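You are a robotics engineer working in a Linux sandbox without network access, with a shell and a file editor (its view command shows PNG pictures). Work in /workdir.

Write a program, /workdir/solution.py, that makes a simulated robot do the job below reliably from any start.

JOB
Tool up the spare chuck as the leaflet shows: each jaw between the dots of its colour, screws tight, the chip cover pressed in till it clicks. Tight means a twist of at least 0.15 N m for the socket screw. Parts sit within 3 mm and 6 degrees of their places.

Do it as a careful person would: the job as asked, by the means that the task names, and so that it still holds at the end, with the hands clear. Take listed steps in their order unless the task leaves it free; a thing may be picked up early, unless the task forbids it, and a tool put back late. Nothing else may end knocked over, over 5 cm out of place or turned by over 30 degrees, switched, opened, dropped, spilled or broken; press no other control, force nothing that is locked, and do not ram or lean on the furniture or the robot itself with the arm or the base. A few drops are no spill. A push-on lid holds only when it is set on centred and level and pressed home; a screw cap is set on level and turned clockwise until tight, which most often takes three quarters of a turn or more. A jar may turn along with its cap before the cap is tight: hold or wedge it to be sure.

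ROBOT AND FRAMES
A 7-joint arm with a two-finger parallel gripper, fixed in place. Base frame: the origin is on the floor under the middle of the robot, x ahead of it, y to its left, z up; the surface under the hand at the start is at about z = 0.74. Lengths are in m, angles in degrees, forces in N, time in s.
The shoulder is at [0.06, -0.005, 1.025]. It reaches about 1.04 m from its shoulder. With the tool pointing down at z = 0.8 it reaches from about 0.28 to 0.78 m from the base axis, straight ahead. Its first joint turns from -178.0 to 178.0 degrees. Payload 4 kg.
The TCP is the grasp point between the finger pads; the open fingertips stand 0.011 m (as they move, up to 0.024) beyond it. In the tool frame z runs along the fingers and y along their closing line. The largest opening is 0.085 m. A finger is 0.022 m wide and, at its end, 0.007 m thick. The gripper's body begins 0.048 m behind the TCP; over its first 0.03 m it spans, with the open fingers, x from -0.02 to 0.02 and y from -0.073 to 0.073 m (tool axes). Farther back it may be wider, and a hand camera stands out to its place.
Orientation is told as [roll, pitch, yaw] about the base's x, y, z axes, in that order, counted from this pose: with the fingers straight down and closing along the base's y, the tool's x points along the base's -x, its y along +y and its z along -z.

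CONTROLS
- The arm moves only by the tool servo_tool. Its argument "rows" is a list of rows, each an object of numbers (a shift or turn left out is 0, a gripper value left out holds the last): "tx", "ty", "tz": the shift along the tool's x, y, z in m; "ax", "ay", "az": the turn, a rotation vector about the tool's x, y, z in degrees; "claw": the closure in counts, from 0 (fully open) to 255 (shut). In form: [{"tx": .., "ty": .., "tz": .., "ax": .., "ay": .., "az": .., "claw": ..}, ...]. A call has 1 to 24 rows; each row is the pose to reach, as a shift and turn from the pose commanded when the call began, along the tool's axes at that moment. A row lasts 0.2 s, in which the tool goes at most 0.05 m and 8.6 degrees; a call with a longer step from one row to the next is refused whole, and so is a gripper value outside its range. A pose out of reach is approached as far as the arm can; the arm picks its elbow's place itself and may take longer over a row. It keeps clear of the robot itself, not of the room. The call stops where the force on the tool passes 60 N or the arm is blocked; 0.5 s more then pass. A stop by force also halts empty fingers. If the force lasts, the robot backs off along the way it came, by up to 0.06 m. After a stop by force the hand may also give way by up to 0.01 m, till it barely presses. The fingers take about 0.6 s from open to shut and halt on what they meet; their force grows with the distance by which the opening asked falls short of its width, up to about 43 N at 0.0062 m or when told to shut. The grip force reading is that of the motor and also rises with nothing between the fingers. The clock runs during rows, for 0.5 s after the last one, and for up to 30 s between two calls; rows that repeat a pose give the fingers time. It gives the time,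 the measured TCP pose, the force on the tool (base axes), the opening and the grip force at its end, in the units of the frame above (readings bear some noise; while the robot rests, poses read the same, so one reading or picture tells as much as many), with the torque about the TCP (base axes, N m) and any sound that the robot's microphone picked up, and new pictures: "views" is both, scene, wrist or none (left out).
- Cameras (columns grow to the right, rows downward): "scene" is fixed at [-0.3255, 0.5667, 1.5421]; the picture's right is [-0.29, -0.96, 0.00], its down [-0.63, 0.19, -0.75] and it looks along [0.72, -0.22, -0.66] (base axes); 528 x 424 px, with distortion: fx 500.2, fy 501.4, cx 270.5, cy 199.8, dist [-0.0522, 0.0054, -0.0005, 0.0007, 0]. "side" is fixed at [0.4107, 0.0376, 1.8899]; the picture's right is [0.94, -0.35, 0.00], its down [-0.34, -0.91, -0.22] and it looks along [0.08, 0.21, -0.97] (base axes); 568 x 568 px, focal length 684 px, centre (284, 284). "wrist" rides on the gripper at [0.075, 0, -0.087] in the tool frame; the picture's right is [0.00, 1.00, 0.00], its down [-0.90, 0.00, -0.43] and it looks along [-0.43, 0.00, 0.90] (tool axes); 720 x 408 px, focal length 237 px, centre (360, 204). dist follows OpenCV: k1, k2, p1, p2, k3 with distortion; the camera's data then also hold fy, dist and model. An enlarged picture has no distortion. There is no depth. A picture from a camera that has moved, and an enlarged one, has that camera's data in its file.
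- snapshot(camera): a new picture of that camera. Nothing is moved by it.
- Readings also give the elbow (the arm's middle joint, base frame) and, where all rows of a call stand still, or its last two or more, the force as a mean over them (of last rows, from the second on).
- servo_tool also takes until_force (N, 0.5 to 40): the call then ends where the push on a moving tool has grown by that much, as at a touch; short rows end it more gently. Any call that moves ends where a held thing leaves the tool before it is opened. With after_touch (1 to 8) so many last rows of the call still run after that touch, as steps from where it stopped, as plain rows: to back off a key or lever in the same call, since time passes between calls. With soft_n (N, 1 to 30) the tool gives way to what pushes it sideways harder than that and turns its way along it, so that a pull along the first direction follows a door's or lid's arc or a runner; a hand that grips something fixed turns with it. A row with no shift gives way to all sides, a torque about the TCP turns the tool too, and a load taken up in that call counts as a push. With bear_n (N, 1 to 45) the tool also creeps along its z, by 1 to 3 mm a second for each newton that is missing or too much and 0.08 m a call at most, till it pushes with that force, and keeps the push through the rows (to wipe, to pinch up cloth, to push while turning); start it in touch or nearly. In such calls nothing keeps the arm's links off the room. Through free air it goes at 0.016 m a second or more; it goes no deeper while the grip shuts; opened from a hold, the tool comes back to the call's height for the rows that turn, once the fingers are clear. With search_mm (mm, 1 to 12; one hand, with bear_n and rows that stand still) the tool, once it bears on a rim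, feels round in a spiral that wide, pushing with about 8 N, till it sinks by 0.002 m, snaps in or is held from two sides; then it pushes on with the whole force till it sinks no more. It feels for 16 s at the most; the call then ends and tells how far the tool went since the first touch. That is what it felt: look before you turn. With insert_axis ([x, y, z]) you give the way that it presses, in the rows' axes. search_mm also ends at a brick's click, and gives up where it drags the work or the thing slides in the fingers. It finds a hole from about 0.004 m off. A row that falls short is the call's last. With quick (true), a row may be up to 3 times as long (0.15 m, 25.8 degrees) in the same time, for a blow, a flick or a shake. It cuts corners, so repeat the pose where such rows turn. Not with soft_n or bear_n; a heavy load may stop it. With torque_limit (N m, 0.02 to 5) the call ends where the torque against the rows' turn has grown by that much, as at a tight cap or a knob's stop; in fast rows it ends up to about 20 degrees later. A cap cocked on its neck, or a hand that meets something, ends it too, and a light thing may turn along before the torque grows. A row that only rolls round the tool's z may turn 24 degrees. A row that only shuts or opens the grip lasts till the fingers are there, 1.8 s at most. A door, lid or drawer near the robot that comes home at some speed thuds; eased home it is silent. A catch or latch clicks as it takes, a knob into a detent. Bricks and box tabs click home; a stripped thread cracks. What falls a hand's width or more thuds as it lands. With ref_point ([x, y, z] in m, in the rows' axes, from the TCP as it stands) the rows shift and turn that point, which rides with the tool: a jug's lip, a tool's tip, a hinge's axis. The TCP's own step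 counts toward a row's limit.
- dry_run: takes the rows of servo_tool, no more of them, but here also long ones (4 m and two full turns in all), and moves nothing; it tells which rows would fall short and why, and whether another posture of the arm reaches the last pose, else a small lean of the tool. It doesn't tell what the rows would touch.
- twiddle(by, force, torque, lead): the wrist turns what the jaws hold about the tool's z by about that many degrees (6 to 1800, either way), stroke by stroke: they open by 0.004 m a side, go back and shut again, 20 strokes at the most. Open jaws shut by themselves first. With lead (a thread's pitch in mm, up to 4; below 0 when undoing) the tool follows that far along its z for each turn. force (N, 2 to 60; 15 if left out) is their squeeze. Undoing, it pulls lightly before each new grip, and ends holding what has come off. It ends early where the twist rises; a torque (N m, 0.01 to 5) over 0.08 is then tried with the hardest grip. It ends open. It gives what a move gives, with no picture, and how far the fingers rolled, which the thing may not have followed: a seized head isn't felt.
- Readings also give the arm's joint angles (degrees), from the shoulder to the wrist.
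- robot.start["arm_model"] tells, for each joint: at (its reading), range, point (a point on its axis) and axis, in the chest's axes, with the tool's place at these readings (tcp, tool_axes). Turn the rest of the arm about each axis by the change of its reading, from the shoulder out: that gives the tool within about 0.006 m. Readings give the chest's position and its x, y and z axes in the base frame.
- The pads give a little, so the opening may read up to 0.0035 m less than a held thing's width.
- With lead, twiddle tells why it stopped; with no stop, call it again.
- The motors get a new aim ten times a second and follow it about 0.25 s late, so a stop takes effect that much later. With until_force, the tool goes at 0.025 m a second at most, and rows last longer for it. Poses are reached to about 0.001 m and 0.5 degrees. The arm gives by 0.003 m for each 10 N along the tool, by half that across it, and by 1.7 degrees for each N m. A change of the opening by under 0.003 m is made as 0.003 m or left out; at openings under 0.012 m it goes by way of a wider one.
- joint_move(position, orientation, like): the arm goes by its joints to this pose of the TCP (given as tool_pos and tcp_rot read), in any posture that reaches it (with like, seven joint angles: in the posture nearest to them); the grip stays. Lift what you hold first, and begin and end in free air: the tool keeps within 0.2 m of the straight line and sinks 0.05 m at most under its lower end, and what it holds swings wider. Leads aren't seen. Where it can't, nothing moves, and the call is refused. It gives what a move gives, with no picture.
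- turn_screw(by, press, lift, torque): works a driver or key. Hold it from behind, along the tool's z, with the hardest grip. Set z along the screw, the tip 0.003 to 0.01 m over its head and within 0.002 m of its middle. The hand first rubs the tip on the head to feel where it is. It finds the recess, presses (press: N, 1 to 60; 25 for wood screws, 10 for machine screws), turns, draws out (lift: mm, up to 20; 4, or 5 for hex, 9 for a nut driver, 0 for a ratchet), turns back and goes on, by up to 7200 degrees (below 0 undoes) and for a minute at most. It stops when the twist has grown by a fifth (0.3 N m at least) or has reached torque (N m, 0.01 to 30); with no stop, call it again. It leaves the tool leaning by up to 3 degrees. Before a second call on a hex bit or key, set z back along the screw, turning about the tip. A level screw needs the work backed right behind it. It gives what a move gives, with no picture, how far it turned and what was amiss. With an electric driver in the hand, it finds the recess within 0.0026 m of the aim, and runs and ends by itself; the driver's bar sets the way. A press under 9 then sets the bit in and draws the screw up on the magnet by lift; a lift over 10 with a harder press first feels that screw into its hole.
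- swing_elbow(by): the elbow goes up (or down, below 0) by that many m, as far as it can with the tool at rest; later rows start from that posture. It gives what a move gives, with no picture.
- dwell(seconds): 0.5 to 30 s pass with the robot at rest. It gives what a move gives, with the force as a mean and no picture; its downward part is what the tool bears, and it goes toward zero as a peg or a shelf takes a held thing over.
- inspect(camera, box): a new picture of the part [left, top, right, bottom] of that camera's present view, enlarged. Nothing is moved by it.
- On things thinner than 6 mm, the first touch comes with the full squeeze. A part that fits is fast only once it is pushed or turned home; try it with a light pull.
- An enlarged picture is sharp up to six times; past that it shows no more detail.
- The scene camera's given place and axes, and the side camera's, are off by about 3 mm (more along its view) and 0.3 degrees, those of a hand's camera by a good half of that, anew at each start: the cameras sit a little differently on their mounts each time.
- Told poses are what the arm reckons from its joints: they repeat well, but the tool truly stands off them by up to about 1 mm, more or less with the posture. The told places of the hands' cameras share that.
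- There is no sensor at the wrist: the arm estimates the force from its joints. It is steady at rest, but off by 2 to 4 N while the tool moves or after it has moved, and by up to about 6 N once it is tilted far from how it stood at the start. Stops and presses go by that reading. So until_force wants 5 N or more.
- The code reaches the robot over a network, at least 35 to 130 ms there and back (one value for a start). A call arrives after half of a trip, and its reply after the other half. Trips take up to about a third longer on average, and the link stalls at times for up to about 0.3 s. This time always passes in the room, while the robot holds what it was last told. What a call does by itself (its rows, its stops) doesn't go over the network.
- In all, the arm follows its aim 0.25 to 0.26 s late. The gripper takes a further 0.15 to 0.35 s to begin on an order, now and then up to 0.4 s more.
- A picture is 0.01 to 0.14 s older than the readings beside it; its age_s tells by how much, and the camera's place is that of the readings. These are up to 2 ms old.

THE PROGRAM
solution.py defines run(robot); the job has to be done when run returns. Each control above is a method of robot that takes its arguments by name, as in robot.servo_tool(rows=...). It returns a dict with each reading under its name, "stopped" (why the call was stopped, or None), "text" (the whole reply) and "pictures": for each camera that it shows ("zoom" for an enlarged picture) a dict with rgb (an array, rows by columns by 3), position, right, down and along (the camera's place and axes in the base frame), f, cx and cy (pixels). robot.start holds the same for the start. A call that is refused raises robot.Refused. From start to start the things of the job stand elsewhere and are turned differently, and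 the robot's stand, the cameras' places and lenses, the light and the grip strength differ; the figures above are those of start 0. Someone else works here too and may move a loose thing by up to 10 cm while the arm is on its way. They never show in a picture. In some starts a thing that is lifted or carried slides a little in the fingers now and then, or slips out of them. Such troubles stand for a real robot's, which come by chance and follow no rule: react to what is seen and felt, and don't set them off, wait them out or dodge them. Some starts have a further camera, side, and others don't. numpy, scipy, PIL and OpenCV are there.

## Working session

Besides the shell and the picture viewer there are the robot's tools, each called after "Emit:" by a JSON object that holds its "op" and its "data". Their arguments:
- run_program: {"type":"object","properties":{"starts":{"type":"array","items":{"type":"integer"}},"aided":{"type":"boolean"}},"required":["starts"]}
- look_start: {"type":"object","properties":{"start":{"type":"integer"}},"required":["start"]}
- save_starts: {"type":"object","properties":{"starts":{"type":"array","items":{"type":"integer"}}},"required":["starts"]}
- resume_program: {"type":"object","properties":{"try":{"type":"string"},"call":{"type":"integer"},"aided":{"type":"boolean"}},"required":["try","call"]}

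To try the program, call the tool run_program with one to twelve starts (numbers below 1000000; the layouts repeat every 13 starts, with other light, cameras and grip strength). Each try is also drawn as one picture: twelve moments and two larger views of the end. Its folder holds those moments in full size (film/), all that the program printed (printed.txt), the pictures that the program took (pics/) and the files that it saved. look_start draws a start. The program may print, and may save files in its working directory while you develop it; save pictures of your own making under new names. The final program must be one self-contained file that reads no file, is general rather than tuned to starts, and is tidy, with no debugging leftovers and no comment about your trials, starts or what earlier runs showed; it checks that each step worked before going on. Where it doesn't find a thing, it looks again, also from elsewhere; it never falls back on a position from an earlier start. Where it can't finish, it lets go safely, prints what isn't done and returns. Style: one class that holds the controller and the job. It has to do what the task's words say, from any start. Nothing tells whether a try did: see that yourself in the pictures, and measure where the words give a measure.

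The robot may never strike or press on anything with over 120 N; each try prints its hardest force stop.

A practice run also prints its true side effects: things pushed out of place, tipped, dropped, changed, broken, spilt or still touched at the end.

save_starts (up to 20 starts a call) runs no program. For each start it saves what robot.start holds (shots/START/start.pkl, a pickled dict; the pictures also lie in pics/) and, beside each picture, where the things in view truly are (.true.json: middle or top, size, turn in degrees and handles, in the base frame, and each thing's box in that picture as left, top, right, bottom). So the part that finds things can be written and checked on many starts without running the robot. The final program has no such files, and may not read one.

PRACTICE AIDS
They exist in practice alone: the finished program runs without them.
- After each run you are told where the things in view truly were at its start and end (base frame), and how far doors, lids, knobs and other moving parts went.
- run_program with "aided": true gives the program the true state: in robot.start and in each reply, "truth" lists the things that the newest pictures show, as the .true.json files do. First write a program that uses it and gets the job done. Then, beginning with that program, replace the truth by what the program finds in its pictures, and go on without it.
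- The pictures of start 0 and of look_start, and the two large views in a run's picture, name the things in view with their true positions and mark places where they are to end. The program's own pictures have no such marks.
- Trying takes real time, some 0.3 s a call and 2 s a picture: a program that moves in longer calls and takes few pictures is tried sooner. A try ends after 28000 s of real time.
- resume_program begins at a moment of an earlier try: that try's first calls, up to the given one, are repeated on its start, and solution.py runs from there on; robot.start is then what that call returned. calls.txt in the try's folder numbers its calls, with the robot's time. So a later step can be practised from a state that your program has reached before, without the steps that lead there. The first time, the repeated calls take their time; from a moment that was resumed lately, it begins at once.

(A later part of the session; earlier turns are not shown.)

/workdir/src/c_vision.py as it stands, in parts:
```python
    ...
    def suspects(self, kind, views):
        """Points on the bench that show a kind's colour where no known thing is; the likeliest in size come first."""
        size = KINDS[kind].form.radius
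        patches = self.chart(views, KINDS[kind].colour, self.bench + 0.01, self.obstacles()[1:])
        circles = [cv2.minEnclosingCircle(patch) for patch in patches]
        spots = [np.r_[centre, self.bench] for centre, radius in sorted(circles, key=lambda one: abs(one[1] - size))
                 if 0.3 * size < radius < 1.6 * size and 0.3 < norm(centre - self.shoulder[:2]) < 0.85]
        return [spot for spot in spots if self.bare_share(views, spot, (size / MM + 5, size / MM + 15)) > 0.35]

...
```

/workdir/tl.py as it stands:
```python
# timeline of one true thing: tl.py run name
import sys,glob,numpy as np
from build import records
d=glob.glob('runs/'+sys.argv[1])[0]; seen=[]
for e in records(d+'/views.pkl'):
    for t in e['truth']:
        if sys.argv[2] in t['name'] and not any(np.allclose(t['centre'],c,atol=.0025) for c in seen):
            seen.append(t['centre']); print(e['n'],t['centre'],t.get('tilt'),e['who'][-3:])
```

```bash
cd /workdir && sed -i 's/size \/ MM + 15)) > 0.35/size \/ MM + 15)) > 0.6/' src/c_vision.py; grep -n "dev drop" -B6 -A6 runs/033_start707/out.txt | tail -16 | cut -c1-200; n=$(grep "FAIL insert RuntimeError('dev drop')" runs/033_start707/out.txt | tail -1 | awk '{print $1}'); sed -n "$((n-3)),$((n+8))p" runs/033_start707/trace.txt | cut -c1-260; python3 tl.py '033_start707' 'top jaw' | tail -8
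```

```text
--
268- 317  552.3    < review [blue jaw@[0.3578 0.2931 0.7579]/l0/s1.51] cpu 0.4
269- 317  552.3    > grip plan(blue jaw@[0.3578 0.2931 0.7579]/l0/s1.51 cost 4 tilt 0 open 0.042 tool <[0.3597 0.3019 0.7741] [180.    0.   78.2]>)
270- 320  556.3      fit grip JAW share 0.55 mm [ 0.15 -0.11  0.  ] deg [0.   0.   0.11]
271- 320  556.3      colour 1.00
272- 323  561.6    < grip <[0.5092 0.3062 0.8199] [  0.    0.  164.9]> cpu 0.1
273- 323  561.6    > insert <[0.5092 0.3062 0.8199] [  0.    0.  164.9]>
274: 325  567.7    ! FAIL insert RuntimeError('dev drop')
275: 325  567.7  ! FAIL do RuntimeError('dev drop')
276:jaw (blue): dev drop
277- 325  567.7  > recover
278- 326  569.1    > audit
279- 339  588.5      > shows chip cover [view, view, view, view, view, view]
280- 339  588.5        fit shows COVER share 0.54 mm [ 0.03 -0.07  0.  ] deg [ 0.    0.   -0.13]
281- 339  588.5        colour 1.00
282- 339  588.5      < shows True cpu 0.1
322 servo_tool {'rows': 1} t 560.2 [0.3593 0.3013 0.7739] [  -0.1    0.  -101.5] F [0.5, -1.6, 1.3] Tz 0.08 op 0.0301 g 33.3  mean force: [0.61, -1.64, 1.44] q [ 32  41 -19 110  22  33  13]
323 servo_tool {'rows': 4} t 561.6 [0.3591 0.3018 0.8092] [  -0.1    0.  -101.5] F [-0.3, -1.5, -1.6] Tz -0.14 op 0.0301 g 33.3   q [ 30  37 -21 108  20  38  15]
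324 servo_tool {'rows': 21} t 566.5 [0.5573 0.2497 0.9021] [  0.1   0.2 164.9] F [-0.6, -0.6, -1.4] Tz -0.04 op 0.0301 g 33.9   q [ 28  40   2  75  -1  65 -41]
325 servo_tool {'rows': 1} t 567.7 [0.5574 0.2499 0.9023] [  0.1   0.2 164.9] F [-0.7, -0.4, -0.8] Tz -0.04 op 0.0422 g 0.0  mean force: [-0.68, -0.38, -1.11] q [ 28  40   2  75  -1  65 -41]
326 servo_tool {'rows': 4} t 569.1 [0.5572 0.2499 0.9325] [  0.1   0.3 164.9] F [1.0, -1.4, -0.9] Tz -0.12 op 0.0422 g 0.0  heard: thud, thud q [ 28  38   2  72  -1  69 -41]
327 servo_tool {'rows': 16} t 572.9 [0.6006 0.3365 0.9099] [-0.1  0.1 59.8] F [-1.0, -2.8, -1.6] Tz -0.08 op 0.0851 g 0.0  mean force: [-0.86, -2.69, -1.26] q [  42   53   26   51  -20   80 -142]
328 inspect {'camera': 'wrist', 'box': [108, 0, 613, 286]} t None [] [] F None Tz 0 op None g None   q []
329 servo_tool {'rows': 10} t 575.7 [0.5457 0.3365 0.9398] [  0.1  -0.2 119.6] F [0.3, -1.5, -0.1] Tz -0.02 op 0.0851 g 0.1  mean force: [0.02, -1.3, -0.68] q [ 41  43  13  62 -10  75 -89]
330 inspect {'camera': 'wrist', 'box': [138, 0, 581, 251]} t None [] [] F None Tz 0 op None g None   q []
331 servo_tool {'rows': 10} t 578.4 [0.5184 0.2893 0.9096] [  0.1   0.1 179.9] F [-0.1, -1.6, -0.8] Tz -0.02 op 0.0851 g 0.1  mean force: [-0.16, -1.31, -0.46] q [ 31  38  -1  78   1  64 -33]
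332 inspect {'camera': 'wrist', 'box': [107, 0, 613, 286]} t None [] [] F None Tz 0 op None g None   q []
333 servo_tool {'rows': 10} t 581.1 [0.5455 0.2411 0.9402] [   0.     0.2 -120.2] F [0.7, -2.3, 1.0] Tz -0.01 op 0.0851 g 0.0  mean force: [0.44, -1.61, 0.26] q [ 17  37 -16  75  10  69  26]
2 [0.498, 0.47, 0.758] 0 ['work', 'survey', 'sweep']
2 [0.358, 0.294, 0.758] 0 ['work', 'survey', 'sweep']
2 [0.374, 0.623, 0.758] 0 ['work', 'survey', 'sweep']
284 [0.61, 0.327, 0.865] 0 ['insert', 'measure_hold', 'look']
293 [0.61, 0.327, 0.838] 0 ['fit_part', 'sits', 'look']
304 [0.586, 0.239, 0.865] 0 ['insert', 'measure_hold', 'look']
314 [0.587, 0.239, 0.838] 0 ['fit_part', 'sits', 'look']
328 [0.111, 0.283, 0.015] 90 ['audit', 'circle_chuck', 'look']
```

```bash
cd /workdir && cp -r src src_033 && python3 build.py dev
```

```text
1802 lines
```

Emit:
{"op": "run_program", "data": {"starts": [710,711,712,713,714,715,716,717,718,719,720,721]}}

```text
start 710: the program ran to its end; ended at 966 s after 514 calls; force stops 0; side effects: none; picture: runs/034_start710/film.png
truly, at the start (base frame, m): jaw key middle [0.663, -0.09, 0.748], turned 62.0 degrees; top jaw middle [0.587, -0.005, 0.758], turned 27.0 degrees; stop post middle [0.483, -0.439, 0.765], turned -172.0 degrees; jaw key middle [0.731, -0.107, 0.748], turned 82.0 degrees; top jaw middle [0.667, 0.001, 0.758], turned -6.0 degrees; stop post middle [0.496, -0.533, 0.765], turned 114.0 degrees; jaw key middle [0.798, -0.145, 0.748], turned 124.0 degrees; top jaw middle [0.724, 0.085, 0.758], turned -157.0 degrees; stop post middle [0.526, -0.177, 0.765], turned 173.0 degrees; socket screw middle [0.513, -0.352, 0.745], turned 176.0 degrees; socket screw middle [0.572, -0.453, 0.762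], turned -91.0 degrees; socket screw middle [0.572, -0.505, 0.762], turned -91.0 degrees; chip cover middle [0.624, 0.078, 0.755], turned -61.0 degrees
truly, at the end (base frame, m): jaw key middle [0.64, -0.165, 0.821], turned 120.0 degrees; top jaw middle [0.713, -0.2, 0.838], turned 0.0 degrees; stop post middle [0.69, -0.252, 0.823], turned -141.0 degrees; jaw key middle [0.7, -0.2, 0.821], turned 0.0 degrees; top jaw middle [0.634, -0.154, 0.838], turned 120.0 degrees; stop post middle [0.6, -0.2, 0.823], turned 144.0 degrees; jaw key middle [0.64, -0.235, 0.821], turned 60.0 degrees; top jaw middle [0.633, -0.246, 0.838], turned -120.0 degrees; stop post middle [0.69, -0.148, 0.823], turned 172.0 degrees; socket screw middle [0.627, -0.143, 0.829], turned -38.0 degrees; socket screw middle [0.726, -0.2, 0.829], turned 126.0 degrees; socket screw middle [0.627, -0.257, 0.829], turned -128.0 degrees; chip cover middle [0.66, -0.2, 0.817], turned -93.0 degrees; t-handle hex key middle [0.737, -0.359, 0.803], turned -122.0 degrees; hex key holder middle [0.737, -0.359, 0.76], turned -122.0 degrees; chuck parts holder middle [0.602, -0.454, 0.75], turned -91.0 degrees
chip cover: it did not click
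The chuck is tooled up.
END 514 966.1

start 711: the program ran to its end; ended at 994 s after 548 calls; force stops 0; side effects: none; picture: runs/034_start711/film.png
truly, at the start (base frame, m): jaw key middle [0.481, 0.083, 0.748], turned -168.0 degrees; top jaw middle [0.463, 0.379, 0.758], turned 53.0 degrees; stop post middle [0.542, 0.047, 0.765], turned -176.0 degrees; jaw key middle [0.442, 0.252, 0.748], turned 78.0 degrees; top jaw middle [0.297, 0.375, 0.758], turned 51.0 degrees; stop post middle [0.583, 0.135, 0.765], turned 32.0 degrees; jaw key middle [0.365, 0.257, 0.748], turned 143.0 degrees; top jaw middle [0.345, 0.639, 0.758], turned -168.0 degrees; stop post middle [0.655, 0.173, 0.765], turned 51.0 degrees; socket screw middle [0.655, 0.063, 0.762], turned -35.0 degrees; socket screw middle [0.697, 0.033, 0.762], turned -35.0 degrees; socket screw middle [0.74, 0.004, 0.762], turned -35.0 degrees; chip cover middle [0.372, 0.468, 0.755], turned -131.0 degrees; chuck parts holder middle [0.714, 0.058, 0.75], turned -35.0 degrees; t-handle hex key middle [0.754, 0.204, 0.803], turned -32.0 degrees
truly, at the end (base frame, m): jaw key middle [0.601, 0.318, 0.821], turned -135.0 degrees; top jaw middle [0.611, 0.327, 0.838], turned 45.0 degrees; stop post middle [0.557, 0.348, 0.823], turned -144.0 degrees; jaw key middle [0.534, 0.3, 0.821], turned -15.0 degrees; top jaw middle [0.522, 0.304, 0.838], turned 165.0 degrees; stop post middle [0.53, 0.247, 0.823], turned 48.0 degrees; jaw key middle [0.583, 0.251, 0.821], turned 105.0 degrees; top jaw middle [0.587, 0.239, 0.838], turned -75.0 degrees; stop post middle [0.631, 0.274, 0.823], turned 67.0 degrees; socket screw middle [0.619, 0.336, 0.829], turned 173.0 degrees; socket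 screw middle [0.509, 0.307, 0.829], turned -95.0 degrees; socket screw middle [0.59, 0.226, 0.829], turned -127.0 degrees; chip cover middle [0.573, 0.29, 0.817], turned -161.0 degrees; t-handle hex key middle [0.754, 0.204, 0.803], turned -32.0 degrees; hex key holder middle [0.754, 0.204, 0.76], turned -32.0 degrees; leaflet middle [0.758, 0.551, 0.873], turned -51.0 degrees
The chuck is tooled up.
END 548 993.7

start 712: the program ran to its end; ended at 1069 s after 569 calls; force stops 0; side effects: none; picture: runs/034_start712/film.png
truly, at the start (base frame, m): jaw key middle [0.558, 0.025, 0.748], turned 45.0 degrees; top jaw middle [0.516, 0.245, 0.758], turned 48.0 degrees; stop post middle [0.716, -0.104, 0.765], turned 92.0 degrees; jaw key middle [0.319, 0.289, 0.748], turned 149.0 degrees; top jaw middle [0.405, 0.314, 0.758], turned -147.0 degrees; stop post middle [0.664, 0.104, 0.765], turned -94.0 degrees; jaw key middle [0.526, 0.352, 0.748], turned -163.0 degrees; top jaw middle [0.423, 0.571, 0.758], turned -35.0 degrees; stop post middle [0.601, 0.009, 0.765], turned -133.0 degrees; socket screw middle [0.526, 0.122, 0.745], turned -178.0 degrees; socket screw middle [0.743, -0.035, 0.762], turned -45.0 degrees; socket screw middle [0.779, -0.072, 0.762], turned -45.0 degrees; chip cover middle [0.511, 0.408, 0.755], turned -52.0 degrees
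truly, at the end (base frame, m): jaw key middle [0.605, 0.229, 0.821], turned -15.0 degrees; top jaw middle [0.681, 0.257, 0.838], turned 45.0 degrees; stop post middle [0.701, 0.204, 0.823], turned 123.0 degrees; jaw key middle [0.672, 0.247, 0.821], turned 45.0 degrees; top jaw middle [0.592, 0.233, 0.838], turned 165.0 degrees; stop post middle [0.601, 0.177, 0.823], turned -78.0 degrees; jaw key middle [0.654, 0.18, 0.821], turned 105.0 degrees; top jaw middle [0.657, 0.168, 0.838], turned -75.0 degrees; stop post middle [0.628, 0.277, 0.823], turned -104.0 degrees; socket screw middle [0.58, 0.236, 0.829], turned 26.0 degrees; socket screw middle [0.69, 0.266, 0.829], turned -124.0 degrees; socket screw middle [0.661, 0.155, 0.829], turned -96.0 degrees; chip cover middle [0.644, 0.219, 0.817], turned -62.0 degrees; t-handle hex key middle [0.835, 0.181, 0.803], turned -16.0 degrees; hex key holder middle [0.835, 0.181, 0.76], turned -16.0 degrees; chuck parts holder middle [0.764, -0.014, 0.75], turned -45.0 degrees
chip cover: it did not click
chip cover: it did not click
The chuck is tooled up.
END 569 1069.3

start 713: the program ran to its end; ended at 1006 s after 533 calls; force stops 0; side effects: none; picture: runs/034_start713/film.png
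truly, at the start (base frame, m): jaw key middle [0.424, 0.304, 0.748], turned 61.0 degrees; top jaw middle [0.419, 0.423, 0.758], turned 62.0 degrees; stop post middle [0.543, 0.476, 0.765], turned 150.0 degrees; jaw key middle [0.594, 0.453, 0.748], turned -68.0 degrees; top jaw middle [0.369, 0.496, 0.758], turned -146.0 degrees; stop post middle [0.557, 0.459, 0.748], turned 170.0 degrees; jaw key middle [0.33, 0.291, 0.748], turned 51.0 degrees; top jaw middle [0.26, 0.49, 0.758], turned 70.0 degrees; stop post middle [0.404, 0.235, 0.765], turned -172.0 degrees; socket screw middle [0.46, 0.14, 0.745], turned 127.0 degrees; socket screw middle [0.621, 0.082, 0.762], turned -46.0 degrees; socket screw middle [0.657, 0.045, 0.762], turned -46.0 degrees; chip cover middle [0.519, 0.562, 0.755], turned -53.0 degrees; chuck parts holder middle [0.643, 0.103, 0.75], turned -46.0 degrees; t-handle hex key middle [0.736, 0.252, 0.803], turned -66.0 degrees
truly, at the end (base frame, m): jaw key middle [0.499, 0.335, 0.821], turned -15.0 degrees; top jaw middle [0.575, 0.363, 0.838], turned 45.0 degrees; stop post middle [0.522, 0.383, 0.823], turned 150.0 degrees; jaw key middle [0.548, 0.286, 0.821], turned -75.0 degrees; top jaw middle [0.486, 0.339, 0.838], turned 165.0 degrees; stop post middle [0.495, 0.283, 0.823], turned -124.0 degrees; jaw key middle [0.566, 0.353, 0.821], turned 45.0 degrees; top jaw middle [0.551, 0.274, 0.838], turned -75.0 degrees; stop post middle [0.595, 0.31, 0.823], turned -171.0 degrees; socket screw middle [0.474, 0.342, 0.829], turned 63.0 degrees; socket screw middle [0.584, 0.372, 0.829], turned -143.0 degrees; socket screw middle [0.555, 0.261, 0.829], turned -143.0 degrees; chip cover middle [0.537, 0.325, 0.817], turned -68.0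 degrees; t-handle hex key middle [0.736, 0.252, 0.803], turned -66.0 degrees; hex key holder middle [0.736, 0.252, 0.76], turned -66.0 degrees; leaflet middle [0.779, 0.511, 0.873], turned -46.0 degrees
solution.py:1230: UserWarning: Gimbal lock detected. Setting third angle to zero since it is not possible to uniquely determine all angles.
  return self.grip(plan)
solution.py:1390: UserWarning: Gimbal lock detected. Setting third angle to zero since it is not possible to uniquely determine all angles.
  self.set_down(place)
The chuck is tooled up.
END 533 1005.9

start 714: the program ran to its end; ended at 532 s after 338 calls; force stops 0; side effects: none; picture: runs/034_start714/film.png
truly, at the start (base frame, m): jaw key middle [0.287, 0.375, 0.748], turned -135.0 degrees; top jaw middle [0.396, 0.212, 0.758], turned 74.0 degrees; stop post middle [0.501, -0.022, 0.765], turned 61.0 degrees; jaw key middle [0.509, 0.035, 0.748], turned -75.0 degrees; top jaw middle [0.56, 0.351, 0.758], turned 77.0 degrees; stop post middle [0.729, 0.038, 0.765], turned 61.0 degrees; jaw key middle [0.26, 0.229, 0.748], turned -89.0 degrees; top jaw middle [0.351, 0.296, 0.758], turned -95.0 degrees; stop post middle [0.863, -0.164, 0.765], turned 42.0 degrees; socket screw middle [0.75, 0.083, 0.745], turned 43.0 degrees; socket screw middle [0.697, -0.099, 0.762], turned -46.0 degrees; socket screw middle [0.733, -0.136, 0.762], turned -46.0 degrees; chip cover middle [0.526, 0.274, 0.755], turned -48.0 degrees
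truly, at the end (base frame, m): jaw key middle [0.619, 0.145, 0.821], turned 105.0 degrees; top jaw middle [0.396, 0.212, 0.758], turned 74.0 degrees; stop post middle [0.501, -0.022, 0.765], turned 61.0 degrees; jaw key middle [0.636, 0.212, 0.821], turned -135.0 degrees; top jaw middle [0.56, 0.351, 0.758], turned 77.0 degrees; stop post middle [0.729, 0.038, 0.765], turned 61.0 degrees; jaw key middle [0.224, 0.225, 0.748], turned -68.0 degrees; top jaw middle [0.351, 0.296, 0.758], turned -95.0 degrees; stop post middle [0.863, -0.164, 0.765], turned 42.0 degrees; socket screw middle [0.75, 0.083, 0.745], turned 43.0 degrees; socket screw middle [0.697, -0.099, 0.762], turned -46.0 degrees; socket screw middle [0.733, -0.136, 0.762], turned -46.0 degrees; chip cover middle [0.608, 0.184, 0.817], turned -48.0 degrees
jaw key (blue): it slipped out of the fingers
jaw key (blue): it was not found
jaw key (blue): it was not found
jaw key (blue): it was not found
Not done: jaw key (blue), jaw (red), jaw (yellow), jaw (blue), screw (red), screw (yellow), screw (blue), stop post (yellow), stop post (red), stop po
END 338 531.6

start 715: the program ran to its end; ended at 1336 s after 799 calls; force stops 0; side effects: none; picture: runs/034_start715/film.png
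truly, at the start (base frame, m): jaw key middle [0.259, 0.334, 0.748], turned 35.0 degrees; top jaw middle [0.32, 0.439, 0.758], turned 67.0 degrees; stop post middle [0.772, 0.071, 0.765], turned -73.0 degrees; jaw key middle [0.532, 0.49, 0.748], turned 172.0 degrees; top jaw middle [0.337, 0.628, 0.758], turned 34.0 degrees; stop post middle [0.51, 0.042, 0.765], turned 150.0 degrees; jaw key middle [0.319, 0.309, 0.748], turned 139.0 degrees; top jaw middle [0.288, 0.73, 0.758], turned 172.0 degrees; stop post middle [0.622, -0.013, 0.765], turned -53.0 degrees; socket screw middle [0.395, 0.216, 0.745], turned 88.0 degrees; socket screw middle [0.484, 0.232, 0.745], turned -83.0 degrees; socket screw middle [0.626, 0.057, 0.762], turned -45.0 degrees; chip cover middle [0.443, 0.562, 0.755], turned -66.0 degrees; chuck parts holder middle [0.611, 0.115, 0.75], turned -45.0 degrees; t-handle hex key middle [0.698, 0.268, 0.803], turned -26.0 degrees; hex key holder middle [0.698, 0.268, 0.76], turned -26.0 degrees
truly, at the end (base frame, m): jaw key middle [0.513, 0.322, 0.821], turned -75.0 degrees; top jaw middle [0.54, 0.398, 0.838], turned 46.0 degrees; stop post middle [0.46, 0.318, 0.823], turned -44.0 degrees; jaw key middle [0.464, 0.371, 0.821], turned 165.0 degrees; top jaw middle [0.451, 0.374, 0.838], turned 165.0 degrees; stop post middle [0.56, 0.345, 0.823], turned 179.0 degrees; jaw key middle [0.531, 0.389, 0.821], turned 45.0 degrees; top jaw middle [0.516, 0.309, 0.838], turned -75.0 degrees; stop post middle [0.487, 0.418, 0.823], turned -8.0 degrees; socket screw middle [0.519, 0.297, 0.829], turned 168.0 degrees; socket screw middle [0.438, 0.378, 0.829], turned 39.0 degrees; socket screw middle [0.549, 0.407, 0.829], turned 179.0 degrees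; chip cover middle [0.502, 0.361, 0.817], turned -93.0 degrees; t-handle hex key middle [0.698, 0.268, 0.803], turned -26.0 degrees; hex key holder middle [0.698, 0.268, 0.76], turned -26.0 degrees; leaflet middle [0.631, 0.598, 0.873], turned -42.0 degrees
chip cover: it is no longer where it was
jaw key (yellow): it slipped out of the fingers
Not done: screw (red) is in, but was not felt to be tight
END 799 1335.5

start 716: the program ran to its end; ended at 1408 s after 719 calls; force stops 0; side effects: none; picture: runs/034_start716/film.png
truly, at the start (base frame, m): jaw key middle [0.322, -0.184, 0.748], turned 43.0 degrees; top jaw middle [0.525, -0.038, 0.758], turned -11.0 degrees; stop post middle [0.603, -0.196, 0.765], turned -23.0 degrees; jaw key middle [0.534, 0.192, 0.748], turned -49.0 degrees; top jaw middle [0.441, -0.055, 0.758], turned -13.0 degrees; stop post middle [0.336, -0.51, 0.765], turned -102.0 degrees; jaw key middle [0.724, -0.001, 0.748], turned -108.0 degrees; top jaw middle [0.587, 0.063, 0.758], turned 83.0 degrees; stop post middle [0.311, -0.303, 0.765], turned -164.0 degrees; socket screw middle [0.464, -0.384, 0.745], turned 74.0 degrees; socket screw middle [0.414, -0.527, 0.762], turned -94.0 degrees; socket screw middle [0.41, -0.579, 0.762], turned -94.0 degrees; chip cover middle [0.607, -0.116, 0.755], turned -99.0 degrees
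truly, at the end (base frame, m): jaw key middle [0.49, -0.285, 0.821], turned 60.0 degrees; top jaw middle [0.563, -0.25, 0.838], turned 0.0 degrees; stop post middle [0.45, -0.25, 0.823], turned -39.0 degrees; jaw key middle [0.49, -0.215, 0.821], turned 120.0 degrees; top jaw middle [0.484, -0.204, 0.838], turned 120.0 degrees; stop post middle [0.54, -0.302, 0.823], turned -70.0 degrees; jaw key middle [0.55, -0.25, 0.821], turned -180.0 degrees; top jaw middle [0.484, -0.296, 0.838], turned -119.0 degrees; stop post middle [0.54, -0.198, 0.823], turned -133.0 degrees; socket screw middle [0.477, -0.193, 0.829], turned -40.0 degrees; socket screw middle [0.477, -0.307, 0.829], turned -180.0 degrees; socket screw middle [0.576, -0.25, 0.829], turned 164.0 degrees; chip cover middle [0.51, -0.25, 0.817], turned -114.0 degrees; t-handle hex key middle [0.598, -0.421, 0.803], turned -82.0 degrees; hex key holder middle [0.598, -0.421, 0.76], turned -82.0 degrees; leaflet middle [0.81, -0.343, 0.873], turned -78.0 degrees
jaw key (red): it slipped out of the fingers
jaw key (yellow): it slipped out of the fingers
jaw (yellow): it slipped out of the fingers
jaw (yellow): it slipped out of the fingers
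jaw (yellow): it slipped out of the fingers
The chuck is tooled up.
END 719 1408.4

start 717: the program ran to its end; ended at 866 s after 439 calls; force stops 0; side effects: none; picture: runs/034_start717/film.png
truly, at the start (base frame, m): jaw key middle [0.405, 0.533, 0.748], turned 53.0 degrees; top jaw middle [0.211, 0.401, 0.758], turned 6.0 degrees; stop post middle [0.468, 0.422, 0.765], turned -68.0 degrees; jaw key middle [0.048, 0.63, 0.748], turned 41.0 degrees; top jaw middle [0.244, 0.568, 0.758], turned 64.0 degrees; stop post middle [0.261, 0.28, 0.765], turned 114.0 degrees; jaw key middle [0.388, 0.599, 0.748], turned -91.0 degrees; top jaw middle [0.171, 0.678, 0.758], turned -56.0 degrees; stop post middle [0.613, 0.18, 0.765], turned 59.0 degrees; socket screw middle [0.365, 0.265, 0.745], turned 126.0 degrees; socket screw middle [0.449, 0.127, 0.762], turned -46.0 degrees; socket screw middle [0.485, 0.09, 0.762], turned -46.0 degrees; chip cover middle [0.302, 0.656, 0.755], turned -39.0 degrees
truly, at the end (base frame, m): jaw key middle [0.371, 0.393, 0.821], turned 105.0 degrees; top jaw middle [0.398, 0.469, 0.838], turned 45.0 degrees; stop post middle [0.468, 0.422, 0.765], turned -68.0 degrees; jaw key middle [0.322, 0.442, 0.821], turned -15.0 degrees; top jaw middle [0.309, 0.445, 0.838], turned 165.0 degrees; stop post middle [0.261, 0.28, 0.765], turned 114.0 degrees; jaw key middle [0.389, 0.459, 0.821], turned -135.0 degrees; top jaw middle [0.374, 0.38, 0.838], turned -76.0 degrees; stop post middle [0.613, 0.18, 0.765], turned 59.0 degrees; socket screw middle [0.297, 0.448, 0.829], turned 23.0 degrees; socket screw middle [0.471, 0.373, 0.745], turned 6.0 degrees; socket screw middle [0.407, 0.478, 0.829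], turned 159.0 degrees; chip cover middle [0.361, 0.431, 0.817], turned -53.0 degrees; t-handle hex key middle [0.555, 0.384, 0.803], turned -51.0 degrees; hex key holder middle [0.555, 0.384, 0.76], turned -51.0 degrees; leaflet middle [0.561, 0.652, 0.873], turned -45.0 degrees
screw (red): it slipped out of the fingers
screw (yellow): it cannot be taken as it lies
screw (yellow): it cannot be taken as it lies
screw (yellow): it cannot be taken as it lies
Not done: screw (yellow), stop post (red), stop post (yellow), stop post (blue)
END 439 866.1

start 718: the program ran to its end; ended at 1171 s after 682 calls; force stops 0; side effects: none; picture: runs/034_start718/film.png
truly, at the start (base frame, m): jaw key middle [0.506, 0.49, 0.748], turned 124.0 degrees; top jaw middle [0.282, 0.429, 0.758], turned 65.0 degrees; stop post middle [0.687, -0.012, 0.765], turned 11.0 degrees; jaw key middle [0.334, 0.458, 0.748], turned 116.0 degrees; top jaw middle [0.27, 0.502, 0.758], turned 39.0 degrees; stop post middle [0.578, 0.046, 0.765], turned -7.0 degrees; jaw key middle [0.323, 0.307, 0.748], turned -28.0 degrees; top jaw middle [0.199, 0.543, 0.758], turned -102.0 degrees; stop post middle [0.595, -0.033, 0.765], turned 122.0 degrees; socket screw middle [0.449, 0.189, 0.745], turned 82.0 degrees; socket screw middle [0.607, 0.112, 0.762], turned -51.0 degrees; socket screw middle [0.64, 0.071, 0.762], turned -51.0 degrees; chip cover middle [0.436, 0.528, 0.755], turned -46.0 degrees
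truly, at the end (base frame, m): jaw key middle [0.513, 0.322, 0.821], turned 105.0 degrees; top jaw middle [0.54, 0.398, 0.838], turned 45.0 degrees; stop post middle [0.46, 0.318, 0.823], turned 55.0 degrees; jaw key middle [0.464, 0.371, 0.821], turned 165.0 degrees; top jaw middle [0.451, 0.374, 0.838], turned 165.0 degrees; stop post middle [0.487, 0.418, 0.823], turned 40.0 degrees; jaw key middle [0.531, 0.389, 0.821], turned -135.0 degrees; top jaw middle [0.516, 0.309, 0.838], turned -75.0 degrees; stop post middle [0.56, 0.345, 0.823], turned 166.0 degrees; socket screw middle [0.438, 0.378, 0.829], turned 35.0 degrees; socket screw middle [0.549, 0.407, 0.829], turned -178.0 degrees; socket screw middle [0.519, 0.297, 0.829], turned -117.0 degrees; chip cover middle [0.502, 0.361, 0.817], turned -60.0 degrees; t-handle hex key middle [0.73, 0.323, 0.803], turned -43.0 degrees; hex key holder middle [0.73, 0.323, 0.76], turned -43.0 degrees; leaflet middle [0.613, 0.646, 0.873], turned -62.0 degrees
jaw key (yellow): it slipped out of the fingers
The chuck is tooled up.
END 682 1171.3

start 719: the program ran to its end; ended at 1253 s after 760 calls; force stops 0; side effects: none; picture: runs/034_start719/film.png
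truly, at the start (base frame, m): jaw key middle [0.333, 0.072, 0.748], turned -44.0 degrees; top jaw middle [0.456, -0.055, 0.758], turned -34.0 degrees; stop post middle [0.347, -0.147, 0.765], turned 144.0 degrees; jaw key middle [0.396, -0.046, 0.748], turned 6.0 degrees; top jaw middle [0.426, 0.032, 0.758], turned -1.0 degrees; stop post middle [0.351, -0.462, 0.765], turned 127.0 degrees; jaw key middle [0.561, 0.141, 0.748], turned 160.0 degrees; top jaw middle [0.616, 0.143, 0.758], turned 26.0 degrees; stop post middle [0.431, -0.566, 0.765], turned 37.0 degrees; socket screw middle [0.423, -0.35, 0.762], turned -92.0 degrees; socket screw middle [0.421, -0.402, 0.762], turned -92.0 degrees; socket screw middle [0.419, -0.454, 0.762], turned -92.0 degrees; chip cover middle [0.586, 0.029, 0.755], turned -43.0 degrees; t-handle hex key middle [0.606, -0.356, 0.803], turned -76.0 degrees; hex key holder middle [0.606, -0.356, 0.76], turned -76.0 degrees; chuck parts holder middle [0.451, -0.403, 0.75], turned -92.0 degrees
truly, at the end (base frame, m): jaw key middle [0.49, -0.165, 0.821], turned -60.0 degrees; top jaw middle [0.563, -0.2, 0.838], turned 0.0 degrees; stop post middle [0.54, -0.252, 0.823], turned 145.0 degrees; jaw key middle [0.55, -0.2, 0.821], turned 0.0 degrees; top jaw middle [0.483, -0.154, 0.838], turned 120.0 degrees; stop post middle [0.45, -0.2, 0.823], turned 156.0 degrees; jaw key middle [0.49, -0.235, 0.821], turned 60.0 degrees; top jaw middle [0.484, -0.246, 0.838], turned -120.0 degrees; stop post middle [0.54, -0.148, 0.823], turned 81.0 degrees; socket screw middle [0.477, -0.143, 0.829], turned -180.0 degrees; socket screw middle [0.576, -0.2, 0.829], turned 149.0 degrees; socket screw middle [0.477, -0.257, 0.829], turned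 180.0 degrees; chip cover middle [0.51, -0.2, 0.817], turned -73.0 degrees; t-handle hex key middle [0.606, -0.356, 0.803], turned -76.0 degrees; hex key holder middle [0.606, -0.356, 0.76], turned -76.0 degrees; leaflet middle [0.787, -0.256, 0.873], turned -95.0 degrees
The chuck is tooled up.
END 760 1252.8

start 720: the program ran to its end; ended at 1042 s after 593 calls; force stops 0; side effects: none; picture: runs/034_start720/film.png
truly, at the start (base frame, m): jaw key middle [0.567, 0.568, 0.748], turned 2.0 degrees; top jaw middle [0.498, 0.47, 0.758], turned 47.0 degrees; stop post middle [0.491, 0.4, 0.765], turned -156.0 degrees; jaw key middle [0.576, 0.442, 0.748], turned 63.0 degrees; top jaw middle [0.358, 0.294, 0.758], turned -102.0 degrees; stop post middle [0.684, 0.334, 0.765], turned -52.0 degrees; jaw key middle [0.329, 0.369, 0.748], turned 137.0 degrees; top jaw middle [0.374, 0.623, 0.758], turned 83.0 degrees; stop post middle [0.7, 0.256, 0.765], turned -131.0 degrees; socket screw middle [0.59, 0.083, 0.745], turned 153.0 degrees; socket screw middle [0.696, 0.023, 0.762], turned -56.0 degrees; socket screw middle [0.725, -0.02, 0.762], turned -56.0 degrees; chip cover middle [0.39, 0.419, 0.755], turned 179.0 degrees
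truly, at the end (base frame, m): jaw key middle [0.534, 0.3, 0.821], turned -15.0 degrees; top jaw middle [0.61, 0.327, 0.838], turned 45.0 degrees; stop post middle [0.53, 0.247, 0.823], turned -171.0 degrees; jaw key middle [0.601, 0.318, 0.821], turned 45.0 degrees; top jaw middle [0.521, 0.303, 0.838], turned 165.0 degrees; stop post middle [0.631, 0.274, 0.823], turned -53.0 degrees; jaw key middle [0.583, 0.251, 0.821], turned 105.0 degrees; top jaw middle [0.587, 0.239, 0.838], turned -75.0 degrees; stop post middle [0.557, 0.348, 0.823], turned -117.0 degrees; socket screw middle [0.509, 0.307, 0.829], turned 60.0 degrees; socket screw middle [0.619, 0.336, 0.829], turned -145.0 degrees; socket screw middle [0.59, 0.226, 0.829], turned -101.0 degrees; chip cover middle [0.573, 0.29, 0.817], turned 148.0 degrees; t-handle hex key middle [0.779, 0.197, 0.803], turned -72.0 degrees; hex key holder middle [0.779, 0.197, 0.76], turned -72.0 degrees; leaflet middle [0.795, 0.532, 0.873], turned -47.0 degrees
jaw (yellow): it is no longer where it was
The chuck is tooled up.
END 593 1041.7

start 721: the program ran to its end; ended at 956 s after 508 calls; force stops 0; side effects: none; picture: runs/034_start721/film.png
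truly, at the start (base frame, m): jaw key middle [0.603, 0.22, 0.748], turned 135.0 degrees; top jaw middle [0.463, -0.041, 0.758], turned 30.0 degrees; stop post middle [0.603, -0.33, 0.748], turned 165.0 degrees; jaw key middle [0.326, 0.077, 0.748], turned -90.0 degrees; top jaw middle [0.398, 0.048, 0.758], turned -26.0 degrees; stop post middle [0.352, -0.499, 0.765], turned 70.0 degrees; jaw key middle [0.343, -0.211, 0.748], turned 87.0 degrees; top jaw middle [0.516, 0.142, 0.758], turned -128.0 degrees; stop post middle [0.607, -0.616, 0.765], turned -114.0 degrees; socket screw middle [0.419, -0.303, 0.745], turned 121.0 degrees; socket screw middle [0.425, -0.448, 0.762], turned -88.0 degrees; socket screw middle [0.426, -0.5, 0.762], turned -88.0 degrees; chip cover middle [0.555, -0.064, 0.755], turned -93.0 degrees
truly, at the end (base frame, m): jaw key middle [0.49, -0.235, 0.821], turned 60.0 degrees; top jaw middle [0.563, -0.2, 0.838], turned 0.0 degrees; stop post middle [0.45, -0.2, 0.823], turned 131.0 degrees; jaw key middle [0.49, -0.165, 0.821], turned -60.0 degrees; top jaw middle [0.484, -0.154, 0.838], turned 120.0 degrees; stop post middle [0.54, -0.252, 0.823], turned 98.0 degrees; jaw key middle [0.55, -0.2, 0.821], turned 0.0 degrees; top jaw middle [0.483, -0.246, 0.838], turned -120.0 degrees; stop post middle [0.54, -0.148, 0.823], turned -114.0 degrees; socket screw middle [0.477, -0.143, 0.829], turned -37.0 degrees; socket screw middle [0.576, -0.2, 0.829], turned -177.0 degrees; socket screw middle [0.477, -0.257, 0.829], turned 175.0 degrees; chip cover middle [0.51, -0.2, 0.817], turned -107.0 degrees; t-handle hex key middle [0.629, -0.454, 0.803], turned -93.0 degrees; leaflet middle [0.785, -0.106, 0.873], turned -78.0 degrees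; hex key holder middle [0.629, -0.455, 0.76], turned -93.0 degrees
solution.py:1230: UserWarning: Gimbal lock detected. Setting third angle to zero since it is not possible to uniquely determine all angles.
  return self.grip(plan)
solution.py:1390: UserWarning: Gimbal lock detected. Setting third angle to zero since it is not possible to uniquely determine all angles.
  self.set_down(place)
jaw key (blue): it is no longer where it was
The chuck is tooled up.
END 508 955.8
```

```bash
cd /workdir; for k in 710 712; do echo == $k; grep -n "do chip cover" -A200 runs/034_start$k/out.txt | sed '/do jaw key/q' | grep -v "review\|colour\|shows" | cut -c1-170 | head -60; grep "bear_n\|heard" runs/034_start$k/trace.txt | head -14 | cut -c1-330; done
```

```text
== 710
6:  28   36.5  > do chip cover
7-  28   36.5    > choose chip cover
8-  28   36.5    < choose plan(chip cover@[0.6241 0.0784 0.755 ]/l0/s1.56 cost 2 tilt 0 open 0.028 tool <[0.6241 0.0784 0.7799] [180.   0. 120.]>) cpu 0.2
11-  30   47.7    > grip plan(chip cover@[0.6244 0.0783 0.755 ]/l0/s1.69 cost 1 tilt 0 open 0.028 tool <[0.6244 0.0783 0.7799] [-180.    0.  105.]>)
12-  33   52.3      fit track COVER share 0.62 mm [-0.07  0.22  0.  ] deg [0.   0.   0.16]
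14-  36   56.9    < grip <[ 0.6603 -0.1998  0.802 ] [  0.   0. -15.]> cpu 0.1
15-  36   56.9    > insert <[ 0.6603 -0.1998  0.802 ] [  0.   0. -15.]>
16-  39   62.7      fit measure_hold COVER share 0.50 mm [-0.19  0.15 -0.06] deg [ 0.01 -0.43 -0.01]
17-  39   62.7      fit measure_hold COVER share 0.54 mm [-0.57  0.14 -1.78] deg [ 0.04  0.15 -0.01]
18-  39   62.7      fit measure_hold COVER share 0.27 mm [-0.3   0.16 -0.57] deg [-0.03  0.27  0.01]
19-  40   62.7      fit measure_seat CHUCK share 0.53 mm [0.03 0.34 0.08] deg [0. 0. 0.]
20-  45   67.4      fit measure_hold COVER share 0.55 mm [-0.09 -0.01  0.19] deg [ 0.05  0.02 -0.01]
21-  45   67.4      fit measure_hold COVER share 0.57 mm [-0.5  -0.03 -1.59] deg [ 0.1   0.75 -0.01]
22-  45   67.4      fit measure_hold COVER share 0.46 mm [-0.45 -0.03 -0.9 ] deg [ 0.1  -1.05  0.01]
23-  47   68.8      fit measure_hold COVER share 0.56 mm [-0.03  0.01  0.03] deg [ 0.04  0.22 -0.01]
24-  47   68.8      fit measure_hold COVER share 0.61 mm [-0.43 -0.02 -1.72] deg [0.08 0.71 0.  ]
25-  47   68.8      fit measure_hold COVER share 0.28 mm [-0.6  -0.09 -1.47] deg [0.04 0.24 0.  ]
26-  49   72.3    > press_home
27-  52   83.0    ! FAIL press_home RuntimeError('it did not click')
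28-  52   83.0  ! FAIL do RuntimeError('it did not click')
29-chip cover: it did not click
30-  52   83.0  > recover
31-  53   84.4    > set_down <[0.6244 0.0785 0.74  ] [0.  0.  0.2]>
32-  56   90.4      fit measure_hold COVER share 0.23 mm [-0.26 -0.01 -0.51] deg [-0.01 -0.39  0.  ]
33-  56   90.4      fit measure_hold COVER share 0.22 mm [-0.37 -0.   -0.74] deg [ 0.02 -0.22  0.  ]
34-  56   90.4      fit measure_hold COVER share 0.17 mm [-0.73  0.   -1.61] deg [-0.   -0.47 -0.  ]
35-  58   93.5      > let_go
36-  60   96.3      < let_go chip cover@[0.6244 0.0785 0.755 ]/l0/s1.69 cpu 0.0
37-  61   97.7    > audit
38-  74  119.6      > strays chip cover [view, view, view, view, view, view]
39-  74  119.6      < strays [] cpu 0.8
40:  74  119.6  > do chip cover
41-  74  119.6    > choose chip cover
42-  74  119.6    < choose plan(chip cover@[0.6244 0.0785 0.755 ]/l0/s1.69 cost 2 tilt 0 open 0.028 tool <[0.6244 0.0785 0.7799] [180.    0.  120.2]>) cpu 0.2
45-  76  123.4    > grip plan(chip cover@[0.6241 0.08   0.755 ]/l0/s1.72 cost 1 tilt 0 open 0.028 tool <[0.6241 0.08   0.7799] [180.    0.  120.5]>)
46-  79  127.7      fit track COVER share 0.49 mm [0.14 0.13 0.  ] deg [0.   0.   0.12]
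48-  82  132.4    < grip <[ 0.6603 -0.1998  0.802 ] [  0.   0. -30.]> cpu 0.1
49-  82  132.4    > insert <[ 0.6603 -0.1998  0.802 ] [  0.   0. -30.]>
50-  85  138.1      fit measure_hold COVER share 0.47 mm [0.03 0.15 0.26] deg [ 0.07 -0.37 -0.  ]
51-  85  138.1      fit measure_hold COVER share 0.48 mm [-0.38  0.15 -1.45] deg [ 0.04  0.32 -0.01]
52-  85  138.1      fit measure_hold COVER share 0.33 mm [-0.58  0.04 -1.34] deg [-0.08 -0.25 -0.01]
53-  86  138.1      fit measure_seat CHUCK share 0.58 mm [-0.06  0.25  0.09] deg [ 0.    0.   -0.04]
54-  91  142.7      fit measure_hold COVER share 0.54 mm [-0.01  0.01  0.08] deg [0.07 0.05 0.01]
55-  91  142.7      fit measure_hold COVER share 0.46 mm [-0.46  0.01 -1.51] deg [ 0.03  0.61 -0.  ]
56-  91  142.7      fit measure_hold COVER share 0.28 mm [-0.64 -0.09 -1.19] deg [ 0.04 -0.68 -0.  ]
57-  93  144.8    > press_home
58-  94  148.3    > let_go
59-  99  153.9    < let_go chip cover@[0.6242 0.0801 0.755 ]/l0/s1.72 cpu 0.0
60-  99  153.9    > sits chip cover
65- 101  155.6    < sits True cpu 0.1
66- 101  155.6  > do jaw key (red)
49 servo_tool {'rows': 3, 'bear_n': 10, 'search_mm': 4} t 72.3 [ 0.6603 -0.2008  0.8424] [  0.1   0.1 -89.5] F [0.5, 0.0, -0.5] Tz -0.09 op 0.0156 g 40.0 STOP stopped in row 3: it sank and bears again, or is held from two sides; the commanded pose is now the measured one mean force: [-2.06, 0.32, 5.9] the tool went since the fir
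50 servo_tool {'rows': 15, 'bear_n': 30} t 75.9 [ 0.6603 -0.2007  0.8423] [  0.4  -0.1 -89.4] F [-12.2, 3.7, 30.6] Tz -0.05 op 0.0156 g 39.6  mean force: [-10.33, 3.11, 26.14] q [-25  55 -15  58  14  68 102]
51 servo_tool {'rows': 15, 'bear_n': 36} t 79.4 [ 0.6603 -0.2011  0.8389] [  0.4  -0.1 -89.4] F [-13.6, 5.0, 35.8] Tz 0.12 op 0.0156 g 40.3  mean force: [-13.45, 4.84, 34.63] q [-25  56 -15  58  14  68 102]
52 servo_tool {'rows': 15, 'bear_n': 42} t 83.0 [ 0.6603 -0.2011  0.8376] [  0.4  -0.1 -89.4] F [-17.2, 5.4, 43.0] Tz 0.05 op 0.0156 g 39.6  mean force: [-16.38, 5.23, 41.23] q [-25  56 -15  58  14  68 102]
54 servo_tool {'rows': 21} t 89.3 [0.6251 0.0781 0.8514] [  0.1   0.1 -74.8] F [0.4, -0.8, -0.1] Tz -0.12 op 0.0156 g 40.3  heard: pop q [ -2  47 -19  75  16  61  86]
94 servo_tool {'rows': 15, 'bear_n': 30} t 148.3 [ 0.66   -0.1992  0.842 ] [  0.6   0.2 -89.9] F [-8.6, 5.3, 29.0] Tz -0.11 op 0.016 g 39.9  mean force: [-7.64, 4.76, 25.9] heard: snap q [-24  55 -12  58  10  67 103]
== 712
6:  29   37.8  > do chip cover
7-  29   37.8    > choose chip cover
8-  29   37.8    < choose plan(chip cover@[0.5106 0.4086 0.755 ]/l0/s1.63 cost 1 tilt 0 open 0.028 tool <[0.5106 0.4086 0.7799] [-180.    0.  180.]>) cpu 0.2
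11-  31   49.5    > grip plan(chip cover@[0.5108 0.4083 0.755 ]/l0/s1.78 cost 0 tilt 0 open 0.028 tool <[0.5108 0.4083 0.7799] [-180.     0.   164.8]>)
12-  34   53.4      fit track COVER share 0.54 mm [-0.15 -0.16  0.  ] deg [0.   0.   0.08]
14-  37   58.2    < grip <[0.6428 0.2198 0.802 ] [  0.    0.  -29.8]> cpu 0.1
15-  37   58.2    > insert <[0.6428 0.2198 0.802 ] [  0.    0.  -29.8]>
16-  39   62.6      fit measure_hold COVER share 0.56 mm [-0.13  0.08  0.03] deg [ 0.21 -0.17 -0.01]
17-  39   62.6      fit measure_hold COVER share 0.53 mm [-0.55  0.1  -1.68] deg [ 0.1   0.35 -0.01]
18-  39   62.6      fit measure_hold COVER share 0.24 mm [-0.69  0.01 -1.37] deg [ 0.   -0.31  0.01]
19-  40   62.6      fit measure_seat CHUCK share 0.63 mm [0.22 0.02 0.12] deg [ 0.    0.   -0.06]
20-  45   67.4      fit measure_hold COVER share 0.66 mm [-0.03 -0.   -0.05] deg [ 0.04  0.52 -0.01]
21-  45   67.4      fit measure_hold COVER share 0.63 mm [-0.43  0.   -1.83] deg [-0.    1.04  0.  ]
22-  45   67.4      fit measure_hold COVER share 0.27 mm [-0.53 -0.09 -0.94] deg [ 0.06 -0.8  -0.  ]
23-  47   68.9      fit measure_hold COVER share 0.63 mm [-0.03 -0.01  0.06] deg [ 0.05  0.14 -0.01]
24-  47   68.9      fit measure_hold COVER share 0.61 mm [-0.41  0.01 -1.78] deg [-0.04  0.66 -0.01]
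25-  47   68.9      fit measure_hold COVER share 0.30 mm [-0.53 -0.08 -1.09] deg [ 0.05 -0.56 -0.01]
26-  48   71.7    > press_home
27-  51   82.3    ! FAIL press_home RuntimeError('it did not click')
28-  51   82.3  ! FAIL do RuntimeError('it did not click')
29-chip cover: it did not click
30-  51   82.3  > recover
31-  52   83.7    > set_down <[0.5106 0.4082 0.74  ] [ 0.   0.  -0.1]>
32-  54   88.3      fit measure_hold COVER share 0.08 mm [-0.45  0.04 -0.95] deg [ 0.04 -0.2   0.  ]
33-  54   88.3      fit measure_hold COVER share 0.17 mm [-0.35  0.07 -0.69] deg [-0.03 -0.06 -0.  ]
34-  54   88.3      fit measure_hold COVER share 0.04 mm [-0.61  0.03 -0.93] deg [ 0.01 -0.71  0.  ]
35-  56   91.3      > let_go
36-  58   93.8      < let_go chip cover@[0.5106 0.4082 0.755 ]/l0/s1.78 cpu 0.0
37-  59   95.1    > audit
38-  72  117.7      > strays chip cover [view, view, view, view, view, view]
39-  72  117.7      < strays [] cpu 0.7
40:  72  117.7  > do chip cover
41-  72  117.7    > choose chip cover
42-  72  117.7    < choose plan(chip cover@[0.5106 0.4082 0.755 ]/l0/s1.78 cost 1 tilt 0 open 0.028 tool <[0.5106 0.4082 0.7799] [180.    0.  179.9]>) cpu 0.2
45-  74  121.0    > grip plan(chip cover@[0.5109 0.4094 0.755 ]/l0/s1.78 cost 1 tilt 0 open 0.028 tool <[0.5109 0.4094 0.7799] [180.    0.  165.4]>)
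46-  77  124.8      fit track COVER share 0.62 mm [-0.1  -0.14  0.  ] deg [ 0.   0.  -0.1]
48-  80  129.6    < grip <[0.6428 0.2198 0.802 ] [  0.    0.  -29.8]> cpu 0.1
49-  80  129.6    > insert <[0.6428 0.2198 0.802 ] [  0.    0.  -29.8]>
50-  82  134.1      fit measure_hold COVER share 0.57 mm [-0.21  0.06 -0.14] deg [ 0.04  0.03 -0.  ]
51-  82  134.1      fit measure_hold COVER share 0.64 mm [-0.53  0.05 -2.08] deg [-0.04  0.67 -0.  ]
52-  82  134.1      fit measure_hold COVER share 0.20 mm [-0.27  0.14 -0.48] deg [-0.05  0.21 -0.  ]
53-  83  134.1      fit measure_seat CHUCK share 0.64 mm [-0.02  0.08  0.03] deg [ 0.    0.   -0.02]
54-  88  138.6      fit measure_hold COVER share 0.62 mm [ 0.02 -0.01 -0.13] deg [ 0.08 -0.02 -0.  ]
55-  88  138.6      fit measure_hold COVER share 0.52 mm [-0.48 -0.01 -1.65] deg [-0.03  0.8  -0.  ]
56-  88  138.6      fit measure_hold COVER share 0.29 mm [-0.55 -0.07 -1.18] deg [-0.01 -0.21  0.  ]
57-  90  140.9    > press_home
58-  93  151.6    ! FAIL press_home RuntimeError('it did not click')
59-  93  151.6  ! FAIL do RuntimeError('it did not click')
60-chip cover: it did not click
61-  93  151.6  > recover
62-  94  152.9    > set_down <[0.5108 0.4092 0.74  ] [0.  0.  0.3]>
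63-  96  157.5      fit measure_hold COVER share 0.39 mm [-0.73 -0.05 -1.91] deg [ 0.09  1.25 -0.01]
64-  96  157.5      fit measure_hold COVER share 0.16 mm [-0.29  0.08 -0.52] deg [-0.01 -0.15  0.01]
65-  96  157.5      fit measure_hold COVER share 0.04 mm [-0.31  0.03 -0.29] deg [ 0.01 -0.52  0.  ]
66-  98  160.7      > let_go
67- 100  163.2      < let_go chip cover@[0.5108 0.4092 0.755 ]/l0/s1.78 cpu 0.0
68- 101  164.5    > audit
69- 114  187.0      > strays chip cover [view, view, view, view, view, view]
70- 114  187.0      < strays [] cpu 0.7
71: 114  187.0  > do chip cover
48 servo_tool {'rows': 3, 'bear_n': 10, 'search_mm': 4} t 71.7 [0.6425 0.22   0.8423] [  0.   -0.3 -44.8] F [-0.5, 0.3, 1.7] Tz 0.04 op 0.0156 g 35.4 STOP stopped in row 3: it sank and bears again, or is held from two sides; the commanded pose is now the measured one mean force: [-2.6, 0.17, 6.27] the tool went since the first t
49 servo_tool {'rows': 15, 'bear_n': 30} t 75.2 [0.6424 0.22   0.8419] [  0.2  -0.5 -44.9] F [-10.9, -3.9, 29.1] Tz 0.02 op 0.0156 g 34.8  mean force: [-9.94, -3.57, 26.39] q [ 16  54 -12  61  11  66 108]
50 servo_tool {'rows': 15, 'bear_n': 36} t 78.8 [0.6428 0.2196 0.837 ] [  0.2  -0.6 -45. ] F [-14.6, -5.0, 35.4] Tz 0.07 op 0.0156 g 35.1  mean force: [-13.84, -4.57, 34.34] q [ 16  54 -12  61  11  66 108]
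51 servo_tool {'rows': 15, 'bear_n': 42} t 82.3 [0.6428 0.2196 0.8369] [  0.2  -0.6 -45. ] F [-17.0, -5.9, 42.7] Tz 0.05 op 0.0156 g 35.0  mean force: [-16.7, -5.8, 41.61] q [ 16  54 -12  61  11  66 108]
53 servo_tool {'rows': 20} t 88.3 [0.5086 0.4083 0.8069] [  0.2  -0.3 -15.1] F [-1.2, 1.0, 0.0] Tz -0.03 op 0.0156 g 34.6  heard: pop q [ 34  54 -18  68  17  60 112]
90 servo_tool {'rows': 3, 'until_force': 8} t 140.9 [0.643  0.2196 0.842 ] [  0.2  -1.  -44.8] F [-0.3, 0.5, 0.1] Tz 0.09 op 0.0156 g 34.8 STOP stopped in row 3: the force on the tool changed by as much as was asked; the commanded pose now lies on the row's line, as far along as the tool got heard: snap stopped in row 3: the for
91 servo_tool {'rows': 15, 'bear_n': 30} t 144.5 [0.6429 0.2196 0.8419] [  0.5  -1.3 -44.9] F [-12.2, -4.4, 31.0] Tz 0.1 op 0.0156 g 34.9  mean force: [-10.5, -3.64, 26.17] q [ 16  53 -11  62  11  65 108]
92 servo_tool {'rows': 15, 'bear_n': 36} t 148.0 [0.6432 0.2193 0.8372] [  0.5  -1.5 -44.9] F [-12.0, -6.1, 34.7] Tz 0.07 op 0.0156 g 35.2  mean force: [-13.14, -5.94, 34.43] q [ 16  53 -11  62  11  64 108]
93 servo_tool {'rows': 15, 'bear_n': 42} t 151.6 [0.6432 0.2193 0.8372] [  0.6  -1.5 -44.9] F [-14.5, -7.3, 41.6] Tz 0.09 op 0.0156 g 34.9  mean force: [-14.39, -7.14, 41.31] q [ 16  53 -11  62  11  64 107]
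95 servo_tool {'rows': 20} t 157.5 [0.5104 0.4097 0.8079] [  0.4  -0.2 -14.6] F [-0.3, 0.6, 0.4] Tz 0.12 op 0.0156 g 34.8  heard: pop q [ 34  55 -18  67  16  60 113]
133 servo_tool {'rows': 3, 'bear_n': 10, 'search_mm': 4} t 226.5 [0.643  0.2199 0.8431] [ -0.4   0.1 -44.4] F [-4.3, -2.6, 10.6] Tz -0.07 op 0.016 g 34.8  mean force: [-0.15, -0.37, 8.53] the tool went since the first touch: [0.0001, 0.0002, -0.005] q [ 15  54 -13  60  11  68 109]
134 servo_tool {'rows': 15, 'bear_n': 30} t 230.1 [0.6431 0.2199 0.8418] [ -0.2  -0.1 -44.5] F [-11.7, -5.3, 29.7] Tz -0.08 op 0.016 g 34.9  mean force: [-11.04, -5.13, 27.77] heard: snap q [ 15  54 -12  60  11  67 108]
```

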